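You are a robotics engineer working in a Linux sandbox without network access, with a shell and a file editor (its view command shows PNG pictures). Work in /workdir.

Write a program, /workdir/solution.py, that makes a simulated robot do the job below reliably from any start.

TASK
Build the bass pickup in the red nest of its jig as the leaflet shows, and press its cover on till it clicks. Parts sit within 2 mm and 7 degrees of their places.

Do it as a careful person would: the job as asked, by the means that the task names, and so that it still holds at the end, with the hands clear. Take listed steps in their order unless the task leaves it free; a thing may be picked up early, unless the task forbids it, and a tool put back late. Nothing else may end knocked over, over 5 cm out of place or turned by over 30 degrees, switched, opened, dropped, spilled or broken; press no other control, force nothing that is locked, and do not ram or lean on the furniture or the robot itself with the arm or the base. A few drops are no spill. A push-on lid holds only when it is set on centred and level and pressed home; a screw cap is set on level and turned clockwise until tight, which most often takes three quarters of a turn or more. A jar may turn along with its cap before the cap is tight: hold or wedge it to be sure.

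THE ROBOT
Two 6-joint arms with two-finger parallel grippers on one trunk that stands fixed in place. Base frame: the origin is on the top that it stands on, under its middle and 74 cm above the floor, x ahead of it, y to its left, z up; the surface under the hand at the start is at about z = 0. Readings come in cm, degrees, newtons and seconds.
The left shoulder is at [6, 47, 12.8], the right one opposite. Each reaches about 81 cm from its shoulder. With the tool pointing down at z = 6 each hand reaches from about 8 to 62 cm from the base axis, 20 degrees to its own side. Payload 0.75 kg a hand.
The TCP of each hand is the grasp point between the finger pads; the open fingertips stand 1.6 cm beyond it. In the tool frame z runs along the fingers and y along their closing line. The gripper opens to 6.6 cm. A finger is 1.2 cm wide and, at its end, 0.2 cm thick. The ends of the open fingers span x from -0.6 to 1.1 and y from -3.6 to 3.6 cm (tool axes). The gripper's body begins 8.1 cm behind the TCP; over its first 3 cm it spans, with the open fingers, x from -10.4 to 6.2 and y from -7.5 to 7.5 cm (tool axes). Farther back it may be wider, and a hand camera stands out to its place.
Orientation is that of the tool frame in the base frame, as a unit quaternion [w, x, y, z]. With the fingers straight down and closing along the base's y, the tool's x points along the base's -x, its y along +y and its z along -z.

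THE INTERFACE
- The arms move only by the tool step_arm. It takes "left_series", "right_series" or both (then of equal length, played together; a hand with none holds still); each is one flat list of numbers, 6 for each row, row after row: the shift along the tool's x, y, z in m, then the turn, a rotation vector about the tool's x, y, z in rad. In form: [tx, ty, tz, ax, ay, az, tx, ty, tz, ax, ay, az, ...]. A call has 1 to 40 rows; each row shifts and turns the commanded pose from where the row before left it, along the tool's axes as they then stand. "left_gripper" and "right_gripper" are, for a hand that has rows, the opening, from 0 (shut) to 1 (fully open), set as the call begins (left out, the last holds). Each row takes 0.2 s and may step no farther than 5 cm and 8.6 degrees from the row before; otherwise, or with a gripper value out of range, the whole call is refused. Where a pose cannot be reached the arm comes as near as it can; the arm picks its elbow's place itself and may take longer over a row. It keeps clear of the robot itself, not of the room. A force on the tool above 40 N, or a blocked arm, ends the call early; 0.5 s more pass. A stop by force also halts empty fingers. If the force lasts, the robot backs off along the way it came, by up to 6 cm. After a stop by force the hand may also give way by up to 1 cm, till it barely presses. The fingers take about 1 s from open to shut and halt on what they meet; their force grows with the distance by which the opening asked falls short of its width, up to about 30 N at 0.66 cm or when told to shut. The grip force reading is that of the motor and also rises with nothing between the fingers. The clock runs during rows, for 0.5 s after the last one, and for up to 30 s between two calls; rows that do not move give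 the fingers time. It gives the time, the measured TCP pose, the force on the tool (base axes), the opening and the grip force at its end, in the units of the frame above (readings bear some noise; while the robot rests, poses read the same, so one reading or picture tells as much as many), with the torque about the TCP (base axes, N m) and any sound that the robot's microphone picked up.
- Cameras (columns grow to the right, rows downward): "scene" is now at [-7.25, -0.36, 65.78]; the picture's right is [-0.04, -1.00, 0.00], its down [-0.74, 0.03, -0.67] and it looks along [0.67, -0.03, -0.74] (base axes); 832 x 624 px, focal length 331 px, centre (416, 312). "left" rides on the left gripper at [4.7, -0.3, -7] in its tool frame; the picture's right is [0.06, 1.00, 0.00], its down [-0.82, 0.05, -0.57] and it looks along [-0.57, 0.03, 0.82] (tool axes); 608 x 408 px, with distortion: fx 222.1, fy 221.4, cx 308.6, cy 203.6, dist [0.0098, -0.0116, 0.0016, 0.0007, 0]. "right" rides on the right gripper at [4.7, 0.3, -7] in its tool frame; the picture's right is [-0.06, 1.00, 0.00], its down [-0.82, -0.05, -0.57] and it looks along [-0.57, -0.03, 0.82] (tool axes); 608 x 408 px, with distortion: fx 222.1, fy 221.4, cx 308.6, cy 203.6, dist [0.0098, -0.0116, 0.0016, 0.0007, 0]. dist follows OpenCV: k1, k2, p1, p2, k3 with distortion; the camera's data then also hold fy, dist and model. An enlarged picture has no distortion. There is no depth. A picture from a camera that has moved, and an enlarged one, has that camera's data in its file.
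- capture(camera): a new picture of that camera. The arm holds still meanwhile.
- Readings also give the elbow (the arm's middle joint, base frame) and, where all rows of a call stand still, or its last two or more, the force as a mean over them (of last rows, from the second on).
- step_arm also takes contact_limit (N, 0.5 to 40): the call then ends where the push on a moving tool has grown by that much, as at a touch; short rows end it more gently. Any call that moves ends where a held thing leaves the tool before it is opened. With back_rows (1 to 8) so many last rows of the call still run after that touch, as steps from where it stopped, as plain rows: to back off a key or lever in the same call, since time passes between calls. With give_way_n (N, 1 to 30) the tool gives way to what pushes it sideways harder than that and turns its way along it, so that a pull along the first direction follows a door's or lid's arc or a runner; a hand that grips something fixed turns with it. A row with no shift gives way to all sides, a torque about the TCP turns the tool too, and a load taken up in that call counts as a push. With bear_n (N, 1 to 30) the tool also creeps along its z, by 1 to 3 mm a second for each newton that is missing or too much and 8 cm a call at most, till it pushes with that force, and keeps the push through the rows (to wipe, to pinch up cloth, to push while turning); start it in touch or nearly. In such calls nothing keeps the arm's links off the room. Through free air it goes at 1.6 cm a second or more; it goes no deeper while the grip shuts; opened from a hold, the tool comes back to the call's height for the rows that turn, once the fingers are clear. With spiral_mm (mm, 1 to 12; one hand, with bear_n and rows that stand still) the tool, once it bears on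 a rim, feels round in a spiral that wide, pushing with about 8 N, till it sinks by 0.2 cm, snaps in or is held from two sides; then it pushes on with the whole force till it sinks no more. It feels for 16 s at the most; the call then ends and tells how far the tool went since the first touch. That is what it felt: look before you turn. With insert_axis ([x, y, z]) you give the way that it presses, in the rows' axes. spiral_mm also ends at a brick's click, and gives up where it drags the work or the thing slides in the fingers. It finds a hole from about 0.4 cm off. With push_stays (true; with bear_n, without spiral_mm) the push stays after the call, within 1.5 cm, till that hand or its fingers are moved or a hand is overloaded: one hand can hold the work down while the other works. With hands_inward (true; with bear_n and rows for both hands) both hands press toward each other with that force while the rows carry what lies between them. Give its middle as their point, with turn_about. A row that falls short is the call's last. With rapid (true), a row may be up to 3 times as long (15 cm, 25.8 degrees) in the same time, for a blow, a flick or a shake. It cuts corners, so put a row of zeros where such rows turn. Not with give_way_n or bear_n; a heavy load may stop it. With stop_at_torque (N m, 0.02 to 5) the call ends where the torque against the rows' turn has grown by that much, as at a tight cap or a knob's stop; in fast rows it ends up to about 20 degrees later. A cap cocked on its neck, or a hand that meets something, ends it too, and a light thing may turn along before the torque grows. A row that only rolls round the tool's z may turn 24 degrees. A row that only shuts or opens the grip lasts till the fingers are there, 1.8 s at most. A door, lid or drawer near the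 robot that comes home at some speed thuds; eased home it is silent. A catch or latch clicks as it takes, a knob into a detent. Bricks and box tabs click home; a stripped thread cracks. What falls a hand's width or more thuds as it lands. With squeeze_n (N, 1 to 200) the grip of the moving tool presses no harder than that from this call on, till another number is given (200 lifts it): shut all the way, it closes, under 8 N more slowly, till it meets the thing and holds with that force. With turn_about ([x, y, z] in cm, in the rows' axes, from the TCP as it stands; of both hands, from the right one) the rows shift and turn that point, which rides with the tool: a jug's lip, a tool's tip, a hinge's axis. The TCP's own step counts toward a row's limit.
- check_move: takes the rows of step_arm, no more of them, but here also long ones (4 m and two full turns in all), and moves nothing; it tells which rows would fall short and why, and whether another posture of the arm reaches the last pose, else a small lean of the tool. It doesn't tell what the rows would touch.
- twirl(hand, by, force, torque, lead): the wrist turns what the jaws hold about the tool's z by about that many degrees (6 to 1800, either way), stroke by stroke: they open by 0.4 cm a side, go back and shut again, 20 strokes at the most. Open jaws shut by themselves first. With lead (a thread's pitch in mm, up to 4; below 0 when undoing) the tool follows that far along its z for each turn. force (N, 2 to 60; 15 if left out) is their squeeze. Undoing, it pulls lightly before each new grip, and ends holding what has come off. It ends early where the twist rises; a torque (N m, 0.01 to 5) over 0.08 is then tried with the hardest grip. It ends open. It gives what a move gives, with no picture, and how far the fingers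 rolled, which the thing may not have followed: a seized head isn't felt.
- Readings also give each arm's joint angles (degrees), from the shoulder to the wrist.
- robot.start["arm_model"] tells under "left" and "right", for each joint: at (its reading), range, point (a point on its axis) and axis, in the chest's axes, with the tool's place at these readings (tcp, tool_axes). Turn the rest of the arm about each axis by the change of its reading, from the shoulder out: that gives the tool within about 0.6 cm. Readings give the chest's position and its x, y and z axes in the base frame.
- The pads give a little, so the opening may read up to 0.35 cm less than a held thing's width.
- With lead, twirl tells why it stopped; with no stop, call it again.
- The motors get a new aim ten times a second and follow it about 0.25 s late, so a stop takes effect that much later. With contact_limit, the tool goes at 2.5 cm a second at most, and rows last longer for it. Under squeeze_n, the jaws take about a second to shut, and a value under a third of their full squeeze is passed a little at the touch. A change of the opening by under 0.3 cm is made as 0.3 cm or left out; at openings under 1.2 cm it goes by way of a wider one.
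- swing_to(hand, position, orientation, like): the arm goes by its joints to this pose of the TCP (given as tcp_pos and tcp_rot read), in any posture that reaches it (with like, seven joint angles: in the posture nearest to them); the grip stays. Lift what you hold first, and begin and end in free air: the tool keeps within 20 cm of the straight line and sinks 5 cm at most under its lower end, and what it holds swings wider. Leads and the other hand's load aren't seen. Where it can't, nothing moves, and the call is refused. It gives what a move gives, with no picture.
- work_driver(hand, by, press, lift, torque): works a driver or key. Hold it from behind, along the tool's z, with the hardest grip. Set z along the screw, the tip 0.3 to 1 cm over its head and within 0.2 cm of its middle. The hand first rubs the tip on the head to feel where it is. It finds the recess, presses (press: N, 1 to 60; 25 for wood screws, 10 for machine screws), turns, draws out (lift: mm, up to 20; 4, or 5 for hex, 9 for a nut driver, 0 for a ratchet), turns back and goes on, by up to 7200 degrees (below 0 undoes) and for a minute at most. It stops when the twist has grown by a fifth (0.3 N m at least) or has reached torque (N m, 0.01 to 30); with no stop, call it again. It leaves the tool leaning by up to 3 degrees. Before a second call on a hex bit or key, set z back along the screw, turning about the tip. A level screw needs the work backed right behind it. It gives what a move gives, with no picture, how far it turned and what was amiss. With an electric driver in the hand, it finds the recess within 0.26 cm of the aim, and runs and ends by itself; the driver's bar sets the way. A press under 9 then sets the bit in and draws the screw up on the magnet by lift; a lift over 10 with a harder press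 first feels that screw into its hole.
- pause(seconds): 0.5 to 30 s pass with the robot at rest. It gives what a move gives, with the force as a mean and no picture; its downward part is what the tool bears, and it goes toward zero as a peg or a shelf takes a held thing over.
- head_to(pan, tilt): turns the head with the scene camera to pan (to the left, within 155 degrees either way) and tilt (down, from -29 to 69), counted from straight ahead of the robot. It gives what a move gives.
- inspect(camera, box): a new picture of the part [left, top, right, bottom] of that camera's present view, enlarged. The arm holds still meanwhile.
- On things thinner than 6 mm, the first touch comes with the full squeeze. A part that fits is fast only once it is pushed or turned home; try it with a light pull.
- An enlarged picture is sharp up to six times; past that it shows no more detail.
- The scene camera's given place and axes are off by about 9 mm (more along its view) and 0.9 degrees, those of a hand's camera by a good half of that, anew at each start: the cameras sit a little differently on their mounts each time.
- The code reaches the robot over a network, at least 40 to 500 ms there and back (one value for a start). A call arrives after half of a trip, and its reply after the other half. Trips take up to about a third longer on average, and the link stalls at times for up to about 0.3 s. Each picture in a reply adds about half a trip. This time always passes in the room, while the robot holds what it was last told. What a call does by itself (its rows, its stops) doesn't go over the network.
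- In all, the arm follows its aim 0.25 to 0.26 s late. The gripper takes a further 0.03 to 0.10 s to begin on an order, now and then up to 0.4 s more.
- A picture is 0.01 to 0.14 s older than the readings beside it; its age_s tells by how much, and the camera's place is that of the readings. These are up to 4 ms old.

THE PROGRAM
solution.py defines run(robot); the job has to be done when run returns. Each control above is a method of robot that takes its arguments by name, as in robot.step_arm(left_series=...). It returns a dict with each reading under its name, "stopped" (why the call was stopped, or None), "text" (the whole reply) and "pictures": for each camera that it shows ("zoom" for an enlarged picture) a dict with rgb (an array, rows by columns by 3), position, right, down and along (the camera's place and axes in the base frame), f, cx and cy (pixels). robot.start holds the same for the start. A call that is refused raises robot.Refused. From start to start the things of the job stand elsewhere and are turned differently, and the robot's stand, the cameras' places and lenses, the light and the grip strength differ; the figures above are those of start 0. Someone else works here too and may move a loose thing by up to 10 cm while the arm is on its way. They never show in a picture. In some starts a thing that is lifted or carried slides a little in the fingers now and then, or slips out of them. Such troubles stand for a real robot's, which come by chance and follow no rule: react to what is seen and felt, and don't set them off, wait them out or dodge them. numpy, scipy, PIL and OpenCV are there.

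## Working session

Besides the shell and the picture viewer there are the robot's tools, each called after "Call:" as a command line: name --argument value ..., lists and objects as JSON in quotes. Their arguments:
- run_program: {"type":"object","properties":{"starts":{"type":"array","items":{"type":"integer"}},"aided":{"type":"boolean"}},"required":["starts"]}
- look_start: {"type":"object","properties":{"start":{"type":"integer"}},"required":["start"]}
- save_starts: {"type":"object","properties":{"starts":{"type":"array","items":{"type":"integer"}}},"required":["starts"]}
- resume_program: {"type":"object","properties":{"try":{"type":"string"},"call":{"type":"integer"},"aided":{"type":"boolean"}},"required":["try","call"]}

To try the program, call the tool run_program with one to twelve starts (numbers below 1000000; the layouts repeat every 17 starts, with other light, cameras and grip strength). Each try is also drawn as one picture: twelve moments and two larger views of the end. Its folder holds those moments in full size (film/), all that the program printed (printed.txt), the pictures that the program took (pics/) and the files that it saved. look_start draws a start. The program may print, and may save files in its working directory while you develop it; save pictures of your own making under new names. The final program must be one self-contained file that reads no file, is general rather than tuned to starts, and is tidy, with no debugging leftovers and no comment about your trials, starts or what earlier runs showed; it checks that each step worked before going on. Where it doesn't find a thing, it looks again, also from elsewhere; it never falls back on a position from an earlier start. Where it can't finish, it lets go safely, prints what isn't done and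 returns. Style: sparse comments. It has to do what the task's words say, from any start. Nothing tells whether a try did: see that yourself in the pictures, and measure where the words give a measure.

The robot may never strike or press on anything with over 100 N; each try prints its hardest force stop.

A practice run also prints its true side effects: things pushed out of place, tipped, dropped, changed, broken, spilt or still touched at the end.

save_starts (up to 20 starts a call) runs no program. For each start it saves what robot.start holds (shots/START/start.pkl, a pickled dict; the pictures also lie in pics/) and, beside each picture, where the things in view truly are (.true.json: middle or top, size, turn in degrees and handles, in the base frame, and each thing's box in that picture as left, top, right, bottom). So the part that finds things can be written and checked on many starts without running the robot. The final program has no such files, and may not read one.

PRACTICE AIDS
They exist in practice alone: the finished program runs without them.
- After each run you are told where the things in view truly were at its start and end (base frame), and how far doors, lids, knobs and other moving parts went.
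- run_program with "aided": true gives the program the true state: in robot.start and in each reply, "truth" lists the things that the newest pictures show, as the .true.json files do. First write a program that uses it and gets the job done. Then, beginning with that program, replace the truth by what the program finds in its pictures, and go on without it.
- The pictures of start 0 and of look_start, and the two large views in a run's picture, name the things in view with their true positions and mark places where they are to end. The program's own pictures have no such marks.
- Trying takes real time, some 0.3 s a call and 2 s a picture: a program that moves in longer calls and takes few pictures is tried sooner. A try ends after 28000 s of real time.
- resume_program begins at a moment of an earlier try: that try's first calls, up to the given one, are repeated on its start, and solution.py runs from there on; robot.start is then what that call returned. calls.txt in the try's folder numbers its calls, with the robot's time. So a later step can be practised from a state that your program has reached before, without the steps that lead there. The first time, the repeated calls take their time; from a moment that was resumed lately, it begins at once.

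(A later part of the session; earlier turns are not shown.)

```bash
cd /workdir && cat src/c_models.py src/d_vision.py
```

```text
PLATE_TOP, NEST_FLOOR, NEST_TOP = 0.8, 1.4, 1.76
FLANGE, GROOVE_FLOOR, BASE_TOP, PIN_TOP = 0.2, 0.25, 0.55, 1.9
BAR_HEIGHT, COIL_HEIGHT, POLE_HEIGHT, COVER_HEIGHT = 0.92, 1.2, 2.1, 2.3
POLE_RADIUS, ROW, SIDE_GROOVE = 0.475, 1.2, 1.99
HOLES = (-2.85, -0.95, 0.95, 2.85)


def jig_shape():
    s = Shape("jig", 15.0, 9.16, NEST_TOP, 0.25)
    s.block(Outline(15.0, 9.16, 0.8), 0, PLATE_TOP, foot=0)
    outer, inner, floor = Outline(10.25, 6.02), Outline(9.7, 5.47), Outline(8, 5.43)
    s.fill(outer, NEST_TOP)
    s.fill(inner, NEST_FLOOR, 0.025)
    s.fill(Outline(4.44, 7), PLATE_TOP, 0.025)
    s.fill(floor, NEST_FLOOR)
    for outline, low, high, keep in ((outer, PLATE_TOP, NEST_TOP, lambda p: np.abs(p[:, 0]) > 2.35),
                                     (inner, NEST_FLOOR, NEST_TOP, lambda p: np.abs(p[:, 0]) > 2.35),
                                     (floor, PLATE_TOP, NEST_FLOOR, lambda p: np.abs(p[:, 0]) < 2.0)):
        s.edge(outline, high, keep=keep)
        s.edge(outline, low, 0.6, high - low, keep)
    s.uprights(outer, PLATE_TOP, NEST_TOP)
    s.solids.append((floor, NEST_FLOOR))
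    for x in SIDES:
        s.solids.append((Outline(2.9, 6.02, 0, 3.675 * x), NEST_TOP))
        for y in SIDES:
            s.edge(circle(0.36, 6.44 * x, 3.62 * y), PLATE_TOP + 0.03, 0.4)
            s.add(np.array([[2.22 * x, v * y, NEST_TOP] for v in (2.81, 2.87, 2.93)]), [0, 1, 0], 1.0)
    return s


def rack_shape():
    s = Shape("rack", 15.95, 8.45, 1.4, 0.25)
    s.block(Outline(15.94, 8.44, 0.5), 0, 1.4, rim=0.6, foot=0)
    for x in (-6, -2, 2, 6):
        for y in SIDES:
            s.edge(circle(0.515, x, 2.25 * y), 1.4)
    return s


def rest_shape():
    s = Shape("rest", 6.8, 4.3, 1.0)
    s.block(Outline(5.2, 1.2), 0, 0.2, foot=0)
    for x in SIDES:
        s.block(Outline(0.8, 4.3, 0, 3.0 * x), 0, 1.0, foot=0.6)
    return s


def base_shape():
    s = Shape("base plate", 9.5, 5.28, PIN_TOP)
    s.block(Outline(9.5, 5.28, 1.03), 0, FLANGE, foot=0)
    s.block(Outline(9.0, 4.8, 0.83), FLANGE, BASE_TOP, rim=0.7, foot=0.4)
    s.pocket(Outline(6.7, 1.3), GROOVE_FLOOR, BASE_TOP, foot=0.5)
    for y in SIDES:
        s.pocket(Outline(6.1, 0.58, 0, 0, SIDE_GROOVE * y), GROOVE_FLOOR, BASE_TOP, foot=0.5)
        for x in SIDES:
            pin = circle(0.16, 3.9 * x, ROW * y)
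            s.fill(pin, 1.85)
            s.solids.append((pin, PIN_TOP))
            s.uprights(pin, BASE_TOP + 0.2, 1.65, 0.6)
    return s


def bar_shape(name, length, width, height):
    s = Shape(name, length, width, height, 0.12)
    s.block(Outline(length, width), 0, height, foot=0.6)
    s.uprights(Outline(length, width), 0, height, 0.6)
    return s


def coil_shape():
    s = Shape("coil", 8.8, 2.3, COIL_HEIGHT)
    s.block(Outline(8.79, 2.3, 1.15), 0, COIL_HEIGHT, foot=0.4)
    for x in HOLES:
        s.pocket(circle(0.51, x), 0, COIL_HEIGHT, foot=0)
    for x in SIDES:
        s.pocket(circle(0.19, 3.9 * x), 0, COIL_HEIGHT, rim=0.7, foot=0)
    return s


def pole_shape():
    s = Shape("pole piece", 0.95, 0.95, POLE_HEIGHT, 0.07)
    s.solids.append((circle(POLE_RADIUS), POLE_HEIGHT))
    s.fill(circle(POLE_RADIUS), POLE_HEIGHT - 0.1)
    s.fill(circle(0.39), POLE_HEIGHT)
    s.edge(circle(0.38), POLE_HEIGHT)
    s.edge(circle(POLE_RADIUS), POLE_HEIGHT - 0.095)
    s.edge(circle(POLE_RADIUS), 0.095, 0.6, 1.9)
    s.uprights(circle(POLE_RADIUS), 0.1, POLE_HEIGHT - 0.1, 0.6)
    return s


def cover_shape():
    s = Shape("cover", 9.5, 5.3, COVER_HEIGHT)
    s.block(Outline(9.5, 5.3, 1.04), 0, COVER_HEIGHT, foot=0.5)
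    s.uprights(Outline(9.5, 5.3, 1.04), 0, COVER_HEIGHT)
    for x in HOLES:
        for y in SIDES:
            s.pocket(circle(0.515, x, ROW * y), COVER_HEIGHT - 0.14, COVER_HEIGHT, foot=0.6)
    return s


def finger_shape(opening):
    """Silhouette lines of the fingers in the hand's frame: origin between the tips, x to the camera, z up."""
    s = Shape("fingers", 1, 1, 0.01)
    lines = (((0.5, 0, 0), (-0.5, 0, 0), 0.12, 0.88, 12), ((0.5, 0.154, 0), (0.905, 1.042, 2), 0.03, 1, 24),
             ((-0.5, 0, 0), (-1.176, 0.185, 2), 0.05, 1, 24), ((0.5, 0, 0), (0.5, 0.154, 0), 0.35, 0.65, 3))
    for y in SIDES:
        for a, b, first, last, count in lines:
            a, b = ((np.array(p) + [0, opening / 2 - 0.008, 0]) * [1, y, 1] for p in (a, b))
            s.add(a + (b - a) * np.linspace(first, last, count)[:, None], unit(b - a), 1.0)
    return s


JIG, RACK, REST = jig_shape(), rack_shape(), rest_shape()
BASE, COIL, POLE, COVER = base_shape(), coil_shape(), pole_shape(), cover_shape()
MAGNET = bar_shape("magnet", 6.6, 1.19, BAR_HEIGHT)
SPACER = bar_shape("spacer", 6.0, 0.495, BAR_HEIGHT)



def finger_hulls(opening, heights=(0, 2, 5.5)):
    """Corners of the two fingers at some heights above their tips, in the hand's frame."""
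    corners = [[x, opening / 2 + y, z] for z in heights
               for x, y in ((0.5 + 0.2 * z, 0.154 + 0.444 * z), (0.5 + 0.2 * z, 0),
                            (-0.5 - 0.34 * z, 0.09 * z), (-0.5 - 0.34 * z, 0.154 + 0.3 * z))]
    return [np.array(corners) * [1, side, 1] for side in SIDES]

# ---------------------------------------------------------------- fitting models to pictures

class View:
    """A picture without distortion, with the pose of its camera."""

    def __init__(self, picture, camera):
        self.rgb = picture["rgb"]
        self.f = picture["f"]
        self.centre = np.array([picture["cx"], picture["cy"]]) - 0.5
        self.size = np.array(self.rgb.shape[1::-1])
        self.camera = camera
        self.light = cv2.GaussianBlur(self.rgb.astype(np.float32) + 40, (0, 0), 0.8)
        self.free = np.ones(self.rgb.shape[:2], bool)
        self.grains = {}

    def project(self, P):
        Q = carry(inv(self.camera), P)
        return self.centre + self.f * Q[..., :2] / np.maximum(Q[..., 2:], 0.5)

    def ray(self, uv):
        xy = (np.asarray(uv) - self.centre) / self.f
        return np.concatenate([xy, np.ones_like(xy[..., :1])], -1) @ self.camera[:3, :3].T

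    def on_level(self, uv, z):
        d = self.ray(uv)
        return self.camera[:3, 3] + d * (z - self.camera[2, 3]) / d[..., 2:]

    def shows(self, uv, margin=3):
        inside = ((uv > margin) & (uv < self.size - 1 - margin)).all(-1)
        u = np.clip(uv, 0, self.size - 1).astype(int)
        return inside & self.free[u[..., 1], u[..., 0]]

    def blot(self, hulls, grow=0):
        """The pixels that convex bodies cover, each given by its corner points."""
        mask = np.zeros(self.free.shape, np.uint8)
        for P in hulls:
            corners = cv2.convexHull(np.round(self.project(P)).astype(np.int32))
            cv2.fillConvexPoly(mask, corners, 1)
            if grow:
                cv2.polylines(mask, [corners], True, 1, 2 * grow)
        return mask > 0

    def sample(self, image, uv):
        uv = uv.astype(np.float32)
        return cv2.remap(image, uv[..., 0], uv[..., 1], cv2.INTER_LINEAR, borderMode=cv2.BORDER_REPLICATE)

    def grain(self, shrink):
        """Edge directions as doubled angles, at a coarser scale."""
        if shrink not in self.grains:
            small = cv2.resize(self.light, None, fx=1 / shrink, fy=1 / shrink, interpolation=cv2.INTER_AREA)
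            free = cv2.resize(self.free.astype(np.float32), small.shape[1::-1], interpolation=cv2.INTER_AREA)
            self.grains[shrink] = edge_directions(np.log(small)) * (free > 0.99)[..., None]
        return self.grains[shrink]


def edge_directions(light):
    gx, gy = cv2.Sobel(light, -1, 1, 0) / 8, cv2.Sobel(light, -1, 0, 1) / 8
    xx, yy, xy = (gx * gx).mean(2), (gy * gy).mean(2), (gx * gy).mean(2)
    return cv2.GaussianBlur(np.dstack([xx - yy, 2 * xy]) / (xx + yy + 0.03 ** 2)[..., None], (0, 0), 0.7)


def visible(view, shape, T, others=()):
    """Indices of the shape's edge samples that the view shows, with other (shape, pose) pairs in the way."""
    eye = carry(inv(T), view.camera[:3, 3])
    sight = eye - shape.P
    level = unit(sight * [1, 1, 0])
    keep = np.abs((shape.facing * level).sum(1)) < 0.088
    across = unit(np.cross(shape.along, sight))
    width = np.abs((shape.wall * across).sum(1)) * view.f / np.linalg.norm(sight, axis=1)
    keep &= (width > 3) | ~shape.wall.any(1)
    keep &= np.abs((unit(sight) * shape.along).sum(1)) < 0.97
    i = np.flatnonzero(keep & view.shows(view.project(carry(T, shape.P))))
    i = i[~shape.hides(shape.P[i], eye)]
    for other, U in others:
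        i = i[~other.hides(carry(inv(U) @ T, shape.P[i]), carry(inv(U), view.camera[:3, 3]))]
    return i


def in_sight(view, pieces, T, others):
    """Points, directions and weights of the edge samples that show of a rigid group of (shape, pose) pieces."""
    placed = [(shape, T @ U) for shape, U in pieces]
    P, along, weight = [], [], []
    for k, (shape, U) in enumerate(pieces):
        i = visible(view, shape, T @ U, [*others, *placed[:k], *placed[k + 1:]])
        P.append(carry(U, shape.P[i]))
        along.append(shape.along[i] @ U[:3, :3].T)
        weight.append(shape.weight[i])
    return np.vstack(P), np.vstack(along), np.concatenate(weight)


def edge_pixels(view, T, P, along):
    uv = view.project(carry(T, P))
    t = unit(view.project(carry(T, P + 0.01 * along)) - uv)
    return uv, np.c_[-t[:, 1], t[:, 0]]


def pixel_motion(view, T, P, n):
    """How far the points' pixels move along n for a nudge of T."""
    P = carry(T, P)
    Q = carry(inv(view.camera), P)
    pull = np.c_[n, -(n * Q[:, :2]).sum(1) / Q[:, 2]] * (view.f / Q[:, 2:]) @ view.camera[:3, :3].T
    return np.c_[pull, np.cross(P - T[:3, 3], pull)]


def nearest_edges(view, uv, n, reach):
    """Offset along n to the best edge near each pixel, and how distinct that edge is (0 to 1)."""
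    step = 0.5 if reach < 5 else 1.0
    s = np.arange(-reach - 2 * step, reach + 2.1 * step, step)
    line = uv[:, None] + s[None, :, None] * n[:, None]
    aside = np.c_[n[:, 1], -n[:, 0]][:, None]
    profile = sum(view.sample(view.light, line + k * aside) for k in (-1.5, 0, 1.5)) / 3
    g = np.sqrt(((profile[:, 2:] - profile[:, :-2]) ** 2).mean(2)) / (2 * step)
    a, b, c = g[:, :-2], g[:, 1:-1], g[:, 2:]
    s = s[2:-2]
    contrast = b / profile[:, 2:-2].mean(2)
    distinct = contrast ** 2 / (contrast ** 2 + 0.018 ** 2) * ((b >= a) & (b > c))
    k = (distinct * contrast ** 0.3 * np.exp(-(s / reach) ** 2 * 1.5)).argmax(1)
    a, b, c, distinct = (m[np.arange(len(k)), k] for m in (a, b, c, distinct))
    offset = s[k] + step * np.clip(0.5 * (a - c) / np.minimum(a - 2 * b + c, -1e-9), -0.5, 0.5)
    return offset, distinct


class Fit:
    """A pose found in a picture. info and pull are what the picture alone tells of it (curvature and slope of its
    likelihood), score is the share of its edges that show, and surprise how far it lies from what was expected."""

    def __init__(self, T, count, score=0.0, info=np.zeros((6, 6)), pull=np.zeros(6), surprise=0.0):
        self.T, self.count, self.score, self.info, self.pull, self.surprise = T, count, score, info, pull, surprise
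        self.merit = score * min(1, count / 30) - 0.004 * surprise


def refine(view, pieces, T, prior, doubt, others=(), reaches=(4, 3, 2, 2)):
    """Fits a rigid group of pieces to the picture's edges, from T on, held by a prior pose and its covariance."""
    hold = np.linalg.inv(doubt)
    for turn, reach in enumerate(reaches):
        if turn % 2 == 0:
            P, along, weight = in_sight(view, pieces, T, others)
        if len(P) < 12:
            return Fit(T, len(P))
        uv, n = edge_pixels(view, T, P, along)
        offset, distinct = nearest_edges(view, uv, n, reach)
        J = pixel_motion(view, T, P, n)
        # Neighbouring samples share their errors, so many tell little more than few.
        noise = (0.3 * reach) ** 2 * max(1.0, len(P) / 60)
        d, miss = np.zeros(6), gap(prior, T)
        for _ in range(4):
            w = weight * distinct / (1 + ((offset - J @ d) / (0.3 * reach)) ** 2) / noise
            info = (J * w[:, None]).T @ J
            d = np.linalg.solve(info + hold, J.T @ (w * offset) + hold @ miss)
        T = nudge(T, d)
    left, miss = offset - J @ d, gap(prior, T)
    score = (weight * distinct * np.exp(-left ** 2)).sum() / weight.sum()
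    return Fit(T, len(P), score, info, J.T @ (w * left), miss @ hold @ miss)


def variants(J, n, doubt, step, most=110):
    """Nudges that cover the ways in which a thing's outline may differ from the expected one, other than by a shift."""
    root = np.linalg.cholesky(doubt)
    bent = J @ root
    bent -= n @ np.linalg.lstsq(n, bent, rcond=None)[0]
    _, size, ways = np.linalg.svd(bent / np.sqrt(len(n)), full_matrices=False)
    while True:
        strides = step / np.maximum(size, 1e-6)
        grid = np.array(list(itertools.product(*(np.arange(-int(2.5 / s), int(2.5 / s) + 1) * s for s in strides))))
        grid = grid[np.linalg.norm(grid, axis=1) < 2.7]
        if len(grid) <= most:
            return grid @ ways @ root.T
        step *= 1.2


def locate(view, pieces, prior, doubt, others=(), tries=3):
    """Searches the range that the prior leaves open, then refines the best few matches."""
    P, along, weight = in_sight(view, pieces, prior, others)
    if len(P) < 12:
        return Fit(prior, len(P))
    P, along, weight = (a[::len(P) // 200 + 1] for a in (P, along, weight))
    uv, n = edge_pixels(view, prior, P, along)
    shifts = np.vstack([pixel_motion(view, prior, P, np.tile(axis, (len(P), 1))).mean(0) for axis in np.eye(2)])
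    wander = np.sqrt(np.linalg.eigvalsh(shifts @ doubt @ shifts.T)[-1])
    shrink = int(np.clip(round(min(np.ptp(uv, axis=0).max() / 45, wander / 4)), 1, 6))
    reach = int(np.clip(2.7 * wander / shrink, 3, 70))
    grain = cv2.copyMakeBorder(view.grain(shrink), *[reach + 1] * 4, cv2.BORDER_CONSTANT, value=0)
    across, down = cv2.split(grain)
    span = np.arange(-reach, reach + 1) ** 2
    far = (span[:, None] + span[None]) / reach ** 2
    hold, found = np.linalg.inv(doubt), []
    for d in variants(pixel_motion(view, prior, P, n), n, doubt, 1.3 * shrink):
        T = nudge(prior, d)
        moved, m = edge_pixels(view, T, P, along)
        moved += (uv - moved).mean(0)
        cells = np.clip(((moved + 0.5) / shrink).astype(int) + 1, 0, np.array(across.shape[::-1]) - len(far))
        total = np.zeros(far.shape, np.float32)
        for (u, v), (a, b), w in zip(cells.tolist(), m.tolist(), weight.tolist()):
            window = np.s_[v:v + len(far), u:u + len(far)]
            total += across[window] * (w * (a * a - b * b)) + down[window] * (w * 2 * a * b)
        total = total / weight.sum() - 0.04 * far - 0.002 * d @ hold @ d
        for _ in range(2):
            v, u = np.unravel_index(total.argmax(), total.shape)
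            found.append((total[v, u], T, moved + np.array([u - reach, v - reach]) * shrink))
            total[max(v - 2, 0):v + 3, max(u - 2, 0):u + 3] = -1
    fits = []
    for _, T, goal in sorted(found, key=lambda item: -item[0])[:tries]:
        for _ in range(3):
            uv, n = edge_pixels(view, T, P, along)
            J = pixel_motion(view, T, P, n) * 5 / shrink / np.sqrt(len(P))
            miss = ((goal - uv) * n).sum(1) * 5 / shrink / np.sqrt(len(P))
            T = nudge(T, np.linalg.solve(J.T @ J + hold, J.T @ miss + hold @ gap(prior, T)))
        wide = (2 + 2 * shrink, 2 + shrink, 3, 3, 2, 2)
        fits.append(refine(view, pieces, T, prior, doubt, others, wide))
    return max(fits, key=lambda fit: fit.merit)
```

```bash
cd /workdir && cat src/e_kin.py src/f_arm.py src/g_rig.py
```

```text
# ---------------------------------------------------------------- the arms

class Chain:
    """An arm's kinematics. Joints: azimuth, upper arm from upright, elbow, forearm roll, wrist pitch, twist."""
    JOINTS = [0, 1, 3, 4, 5, 6]
    ROUNDING = np.r_[[0.004] * 3, [0.035 * DEG] * 9]

    def __init__(self, start, side):
        model = start["arm_model"][side]
        points = np.array([*model["point"], model["tcp"]]) + np.round(start["chest position"], 1)
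        self.side, self.shoulder = side, points[1]
        self.upper, self.fore, self.hand = (norm(points[a] - points[b]) for a, b in ((1, 3), (3, 5), (5, 7)))
        q = self.inverse(pose(points[7], np.transpose(model["tool_axes"])))
        self.sense = np.sign((self.forward(q, True)[1][3:].T * np.array(model["axis"])[self.JOINTS]).sum(1)) * DEG
        self.zero = q - self.sense * np.array(model["at"])[self.JOINTS]

    def reading(self, reply):
        """The joint angles that best fit all the rounded readings."""
        q = self.zero + self.sense * np.array(reply[self.side + "_joint angles"])[self.JOINTS]
        w, x, y, z = reply[self.side + "_tcp_rot"]
        T, J = self.forward(q, True)
        miss = gap(pose(reply[self.side + "_tcp_pos"], Rotation.from_quat([x, y, z, w]).as_matrix()), T)
        A, b = np.vstack([J, np.eye(6)]) / self.ROUNDING[:, None], np.r_[miss, np.zeros(6)] / self.ROUNDING
        return q + np.linalg.lstsq(A, b, rcond=None)[0]

    def forward(self, q, jacobian=False):
        turned = about_z(q[0])
        elbow = self.shoulder + self.upper * turned @ about_y(q[1])[:, 2]
        forearm = turned @ about_y(q[1] + q[2])
        wrist = elbow + self.fore * forearm[:, 2]
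        bent = forearm @ about_z(q[3]) @ about_y(q[4])
        T = pose(wrist + self.hand * bent[:, 2], bent @ about_z(q[5]))
        if not jacobian:
            return T
        axes = np.array([UP, turned[:, 1], turned[:, 1], forearm[:, 2], bent[:, 1], bent[:, 2]])
        levers = T[:3, 3] - np.array([self.shoulder, self.shoulder, elbow, wrist, wrist, wrist])
        return T, np.c_[np.cross(axes, levers), axes].T

    def inverse(self, T):
        w = T[:3, 3] - self.hand * T[:3, 2] - self.shoulder
        bend = np.arccos(np.clip((w @ w - self.upper ** 2 - self.fore ** 2) / (2 * self.upper * self.fore), -1, 1))
        fold = np.arctan2(self.fore * np.sin(bend), self.upper + self.fore * np.cos(bend))
        azimuth, lean = np.arctan2(w[1], w[0]), np.arctan2(np.hypot(w[0], w[1]), w[2]) - fold
        R = (about_z(azimuth) @ about_y(lean + bend)).T @ T[:3, :3]
        return np.array([azimuth, lean, bend, np.arctan2(R[1, 2], R[0, 2]), np.arccos(np.clip(R[2, 2], -1, 1)),
                         np.arctan2(R[2, 1], -R[2, 0])])


def rows_between(A, B):
    """Rows from A to B, rounded as the robot rounds them, and the pose at which they end."""
    rows = []
    for left in range(int(max(norm(B[:3, 3] - A[:3, 3]) / 4.8, norm(gap(B, A)[3:]) / (8.3 * DEG))) + 1, 0, -1):
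        rest = inv(A) @ B
        rows.append(np.round(np.r_[rest[:3, 3] / 100, rotvec(rest)] / left, 4))
        A = A @ pose(rows[-1][:3] * 100, rot(rows[-1][3:]))
    return rows, A

# The hand's frame has its origin between the fingertips, x toward the camera and z up the fingers.
HAND = pose((0.35, 0, 1.6), np.diag([1.0, -1, -1]))
WIDEST = 6.6
JOINT_LOW, JOINT_HIGH = np.array([[-110, -60, 22, -100, 18, -166], [110, 77, 160, 100, 120, 166]]) * DEG
SLACK = np.array([0.17, 1.15, 0.4, 0.15, 0.28, 0.2]) * DEG
JITTER = np.array([0.04, 0.06, 0.11, 0.07, 0.09, 0.09]) * DEG
STIFFNESS = np.array([43, 265, 227, 10, 37, 10]) * 100.0
JOINT_SETS = np.array(list(itertools.product((False, True), repeat=6)))[1:]


class Trouble(Exception):
    """A step went wrong; the job can go on after a fresh look."""


def camera_pose(picture):
    U, _, V = np.linalg.svd(np.c_[picture["right"], picture["down"], picture["along"]])
    return pose(picture["position"], U @ V)


def limits(xy, z, tilt, yaw):
    return np.sqrt(np.diag(spread(xy, z, tilt, yaw)))


ROUGH, CLOSE = limits(0.5, 0.5, 2, 2), limits(0.07, 0.07, 0.8, 0.8)


class Arm:
    """Moves a hand to true poses. Friction gives each joint a dead band, whose middle and width are tracked."""

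    def __init__(self, robot, side):
        self.robot, self.side = robot, side
        self.chain = Chain(robot.start, side)
        self.read(robot.start)
        self.command = self.chain.forward(self.q)
        self.lens = robot.start["pictures"][side]
        self.mount = inv(self.command @ HAND) @ camera_pose(self.lens)
        # Errors of the readings: six of the joints, six of the camera on the hand, three of the shoulder's place.
        self.errors = np.zeros(15)
        self.doubt = np.diag(np.r_[np.array([1.5, 1.2, 1.2, 4, 2.5, 4]) * DEG, limits(0.6, 0.6, 0.6, 0.6), [0.1] * 3] ** 2)
        self.band = np.c_[np.zeros(6), SLACK]
        self.band_doubt = np.array([np.diag([0.4 * s, 0.25 * s]) ** 2 for s in SLACK])
        self.adrift = True

    def read(self, reply):
        self.reply = reply
        self.q = self.chain.reading(reply)
        self.width = reply[self.side + "_width"]

    def hand(self, q=None):
        T = self.chain.forward((self.q if q is None else q) + self.errors[:6]) @ HAND
        return pose(T[:3, 3] + self.errors[12:], T[:3, :3])

    def camera(self, q):
        return self.hand(q) @ nudge(HERE, self.errors[6:12]) @ self.mount

    def jacobian(self, q, point):
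        T, J = self.chain.forward(q + self.errors[:6], True)
        return lever(point - T[:3, 3]) @ J

    def sensitivity(self, q, point):
        """How a pose that the camera sees at this point changes with the errors."""
        H = self.hand(q)
        return np.c_[self.jacobian(q, point), lever(point - H[:3, 3]) @ both(H), np.eye(6, 3)]

    def joints_for(self, H):
        q = self.chain.inverse(pose(H[:3, 3] - self.errors[12:], H[:3, :3]) @ inv(HAND)) - self.errors[:6]
        q[5] = wrap(q[5])
        return q

    def strain(self, H):
        """A small cost for a posture near the joints' limits, and an infinite one beyond them."""
        q = self.joints_for(H)
        spare = np.minimum(q - JOINT_LOW, JOINT_HIGH - q) - np.array([0, 1, 3, 5, 3, 5]) * DEG
        return np.inf if spare.min() < 0 else 0.3 * np.exp(-spare / (8 * DEG)).sum()

    def within_reach(self, H):
        """The pose, leant outward as far as is needed to reach it."""
        across = unit(np.cross(H[:3, 3] - self.chain.shoulder, UP))
        for _ in range(40):
            if self.joints_for(H)[2] > JOINT_LOW[2]:
                break
            H = nudge(H, np.r_[0, 0, 0, across * DEG])
        return H

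    def aim(self, q, way):
        """The joint commands that hold q, or with way = 1 or -1 put a joint on the brink of moving that way."""
        out = self.chain.upper * np.sin(q[1]), self.chain.fore * np.sin(q[1] + q[2])
        sag = np.array([0, 0.032 * out[0] + 0.024 * out[1], 0.007 * out[1], 0, 0, 0]) * DEG
        return q - sag + self.band[:, 0] + way * self.band[:, 1]

    def play(self, aims, **options):
        rows = []
        for q in aims:
            more, self.command = rows_between(self.command, self.chain.forward(q))
            rows += more
        for first in range(0, len(rows), 40):
            series = np.ravel(rows[first:first + 40]).tolist()
            self.read(self.robot.step_arm(**{self.side + "_series": series}, **options))
            if self.reply["stopped"]:
                self.command, self.adrift = self.chain.forward(self.aim(self.q, 0)), True
                raise Trouble(self.reply["stopped"])

    def anchor(self):
        """In free air: makes the robot's commanded pose the one that is kept here."""
        self.band[:, 0] = 0
        self.command = self.chain.forward(self.aim(self.q, 0))
        x, y, z, w = Rotation.from_matrix(self.command[:3, :3]).as_quat().tolist()
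        try:
            self.read(self.robot.swing_to(hand=self.side, position=self.command[:3, 3].tolist(), orientation=[w, x, y, z],
                                          like=self.reply[self.side + "_joint angles"]))
            self.adrift = False
        except self.robot.Refused:
            trace("anchor refused")  #DEV
            pass

    def drive(self, path, free=True, **options):
        """Runs through joint readings. A move in free air also tells where the dead bands lie."""
        aims, way, start = [], np.zeros(6), self.q
        for before, q in zip([start, *path], path):
            turn = np.where(np.abs(q - before) > 0.01 * DEG, np.sign(q - before), way)
            if ((turn != way) & (np.abs(q - before) > 0.15 * DEG)).any():
                aims.append(self.aim(before, turn))
            aims.append(self.aim(q, way := turn))
        lead = aims[-1]
        self.play(aims + [lead] * (2 + (len(path) > 1)) + [self.aim(path[-1], 0)], **options)
        note("drive", side=self.side, start=start, goal=path[-1], way=way, lead=lead, end=self.q, band=self.band.copy(), n=len(path), free=free)  #DEV
        if free:
            self.learn(start, path[-1], way, lead)

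    def learn(self, start, goal, way, lead):
        travel = np.abs(goal - start)[:3].max()
        for j in range(6):
            P = self.band_doubt[j] + np.diag([0.5, 0.15]) ** 2 * SLACK[j] ** 2 * (0.03 + min(3 * travel, 1))
            moved = self.q[j] - start[j]
            side = way[j] or np.sign(moved) * (abs(moved) > 1.5 * JITTER[j])
            if side:
                h = np.array([1, side])
                miss = np.clip(lead[j] - self.aim(self.q, side)[j], -SLACK[j] - 0.3 * DEG, SLACK[j] + 0.3 * DEG)
                miss += side * 0.5 * JITTER[j] * (moved * side < 0.3 * JITTER[j])
                gain = P @ h / (h @ P @ h + JITTER[j] ** 2)
                self.band[j] += gain * miss
                P = P - np.outer(gain, h @ P)
            self.band_doubt[j] = P
        self.band[:, 1] = np.clip(self.band[:, 1], 0.3 * SLACK, 2.5 * SLACK)

    def line(self, a, b, pace=2.5):
        A, B = self.chain.forward(a), self.chain.forward(b)
        count = int(max(norm(B[:3, 3] - A[:3, 3]) / pace, np.abs(b - a).max() / (2.8 * pace * DEG))) + 1
        path = []
        for t in np.arange(1, count) / count:
            T = A + t * (B - A)
            T[:3, 2] = unit(T[:3, 2])
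            path.append(np.r_[self.chain.inverse(T)[:5], a[5] + t * (b[5] - a[5])])
        return path + [b]

    def route(self, goals, pace=2.5):
        path = [self.q]
        for H in goals:
            path += self.line(path[-1], self.joints_for(self.within_reach(H)), pace)
        return path[1:]

    def go(self, *goals, pace=2.5, opening=None):
        """Along straight lines through free air."""
        path = self.route(goals, pace)
        self.drive(path, **({} if opening is None else {self.side + "_gripper": min(opening / WIDEST, 1.0)}))
        if np.abs(self.q - path[-1]).max() > 3.5 * DEG:
            trace("short", np.degrees(self.q - path[-1]))  #DEV
            self.command, self.adrift = self.chain.forward(self.aim(self.q, 0)), True
            raise Trouble("the arm fell short")

    def miss(self, T, U, tolerance):
        """How far the point U of the hand is from T, in tolerances."""
        return gap(T, self.hand() @ U) / tolerance

    def correct(self, T, U, tolerance, free=True):
        """One small move of the point U toward T, with as few joints as will do, since each adds its jitter."""
        miss = self.miss(T, U, tolerance)
        J = self.jacobian(self.q, (self.hand() @ U)[:3, 3]) / tolerance[:, None]
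        options = []
        for used in JOINT_SETS:
            step = np.zeros(6)
            step[used] = np.linalg.solve(J[:, used].T @ J[:, used] + np.eye(used.sum()) * 300, J[:, used].T @ miss)
            options.append((norm(miss - J @ step) ** 2 + norm(J * JITTER * used) ** 2, step))
        self.drive([self.q + min(options, key=lambda option: option[0])[1]], free)

    def trim(self, T, tolerance, U=HERE, tries=8):
        for k in range(tries):
            if norm(self.miss(T, U, tolerance)) < 1 + 0.08 * k:
                break
            self.correct(T, U, tolerance)
        trace("  trim", k, self.miss(T, U, tolerance) * tolerance * [10, 10, 10, 57, 57, 57], level=2)  #DEV

    def sink(self, T, U=HERE, guided=True, stride=0.35):
        """Lowers the point U to the height of T in light steps, and tells how much is left where it is held up.
        Unless guided, it leaves sideways motion to whatever the hand slides into."""
        stalls = 0
        for _ in range(int(((self.hand() @ U)[2, 3] - T[2, 3]) / stride * 2) + 4):
            now = self.hand() @ U
            left = now[2, 3] - T[2, 3]
            if left < 0.04 or stalls == 2:
                break
            step = min(left, stride)
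            goal = lifted(T, left - step) if guided else lifted(now, -step)
            self.correct(goal, U, limits(0.035, 0.05, 0.8, 0.4), free=False)
            gone = now[2, 3] - (self.hand() @ U)[2, 3]
            stalls = stalls + 1 if gone < 0.25 * step else 0
            trace("  sink", step, gone, gap(self.hand() @ U, T)[:2] * 10, level=2)  #DEV
        return (self.hand() @ U)[2, 3] - T[2, 3]

    def grip(self, opening, force=15):
        self.play([self.aim(self.q, 0)] * 7, squeeze_n=force, **{self.side + "_gripper": min(opening / WIDEST, 1.0)})

    def push(self, force):
        """Presses straight down with about this many newtons."""
        torque = self.jacobian(self.q, self.hand()[:3, 3])[2] * -force
        way = np.sign(torque) * [0, 1, 1, 0, 0, 0]
        start, end = self.aim(self.q, way), self.aim(self.q, way) + torque / STIFFNESS
        self.play([start + t * (end - start) for t in (0, 0.2, 0.4, 0.6, 0.8, 1, 1, 1, 1)])

    def look(self, points, margin=25, least=170):
        """An enlarged picture of these points, with the fingers masked."""
        eye = carry(inv(self.camera(self.q)), points)
        uv = eye[:, :2] / np.maximum(eye[:, 2:], 1) * self.lens["f"] + [self.lens["cx"], self.lens["cy"]]
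        size = np.array(self.lens["rgb"].shape[1::-1])
        low, high = np.clip(uv.min(0) - margin, 0, size), np.clip(uv.max(0) + margin, 0, size)
        span = size * np.clip(((high - low) / size).max(), least / size[0], 1)
        low = np.clip((low + high - span) / 2, 0, size - span)
        box = np.r_[low, low + span].astype(int).tolist()
        view = View(self.robot.inspect(camera=self.side, box=box)["pictures"]["zoom"], self.camera(self.q))
        view.free = ~view.blot([carry(self.hand(), P) for P in finger_hulls(self.width)], 4)
        note("look", side=self.side, q=self.q, camera=view.camera, hand=self.hand(), width=self.width)  #DEV
        return view


# ---------------------------------------------------------------- calibration from what the cameras see

class Head:
    """The scene camera, whose given pose has six errors."""

    def __init__(self):
        self.errors, self.doubt = np.zeros(6), spread(1.0, 1.0, 1.0, 1.0)

    def camera(self, given):
        return nudge(given, self.errors)

    def sensitivity(self, given, point):
        return lever(point - given[:3, 3])


class Thing:
    """Something that stands still: its pose, and what was believed of it before the cameras measured it."""

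    def __init__(self, shape, T, doubt):
        self.shape, self.T, self.prior, self.doubt = shape, T, T, doubt


class Rig:
    """Finds the errors of the arms and cameras, and the poses of things, that best explain all sightings."""
    FLOOR = spread(0.025, 0.03, 0.2, 0.08)

    def __init__(self, eyes):
        self.eyes, self.things, self.sightings = eyes, [], []
        self.slots, self.size = {}, 0
        for eye in eyes:
            self.enter(eye, len(eye.errors))
        self.solve()

    def enter(self, item, count):
        self.slots[item] = np.arange(self.size, self.size + count)
        self.size += count

    def doubt(self, eye, state, thing):
        """Covariance of the thing's pose as this eye will see it."""
        J, slots = eye.sensitivity(state, thing.T[:3, 3]), self.slots[eye]
        if thing in self.slots:
            J, slots = np.c_[J, -np.eye(6)], np.r_[slots, self.slots[thing]]
        own = 0 if thing in self.slots else thing.doubt
        return J @ self.covariance[np.ix_(slots, slots)] @ J.T + own + 4 * self.FLOOR

    def add(self, eye, state, view, thing, fit):
        """Takes in a sighting, and gives the thing's pose with the errors that are peculiar to this sighting."""
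        if thing not in self.slots:
            self.enter(thing, 6)
            self.things.append(thing)
        soften = np.linalg.inv(np.eye(6) + fit.info @ self.FLOOR)
        local = both(view.camera).T
        self.sightings.append((eye, state, thing, inv(view.camera) @ fit.T,
                               local @ soften @ fit.info @ local.T, local @ soften @ fit.pull))
        for robust in (False, True, True):
            self.solve(robust)
        camera = eye.camera(state)
        force = fit.info @ gap(camera @ inv(view.camera) @ fit.T, thing.T) + fit.pull
        return nudge(thing.T, np.linalg.solve(fit.info + np.linalg.inv(2 * self.FLOOR), force))

    def solve(self, robust=False):
        A, b = np.zeros((self.size, self.size)), np.zeros(self.size)
        for item, slots in self.slots.items():
            hold = np.linalg.inv(item.doubt)
            A[np.ix_(slots, slots)] += hold
            b[slots] += hold @ (-item.errors if item in self.eyes else gap(item.prior, item.T))
        for eye, state, thing, seen, info, pull in self.sightings:
            camera = eye.camera(state)
            T, R = camera @ seen, both(camera)
            info = R @ info @ R.T
            force = info @ gap(T, thing.T) + R @ pull
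            misfit = force @ np.linalg.solve(info + np.eye(6), force)
            weight = 1 / (1 + misfit / 15) if robust else 1.0
            J = np.c_[-eye.sensitivity(state, T[:3, 3]), np.eye(6)]
            slots = np.r_[self.slots[eye], self.slots[thing]]
            A[np.ix_(slots, slots)] += weight * J.T @ info @ J
            b[slots] += weight * J.T @ force
        self.covariance = np.linalg.inv(A)
        step = self.covariance @ b
        for eye in self.eyes:
            eye.errors = eye.errors + step[self.slots[eye]]
        for thing in self.things:
            thing.T = nudge(thing.T, step[self.slots[thing]])
```

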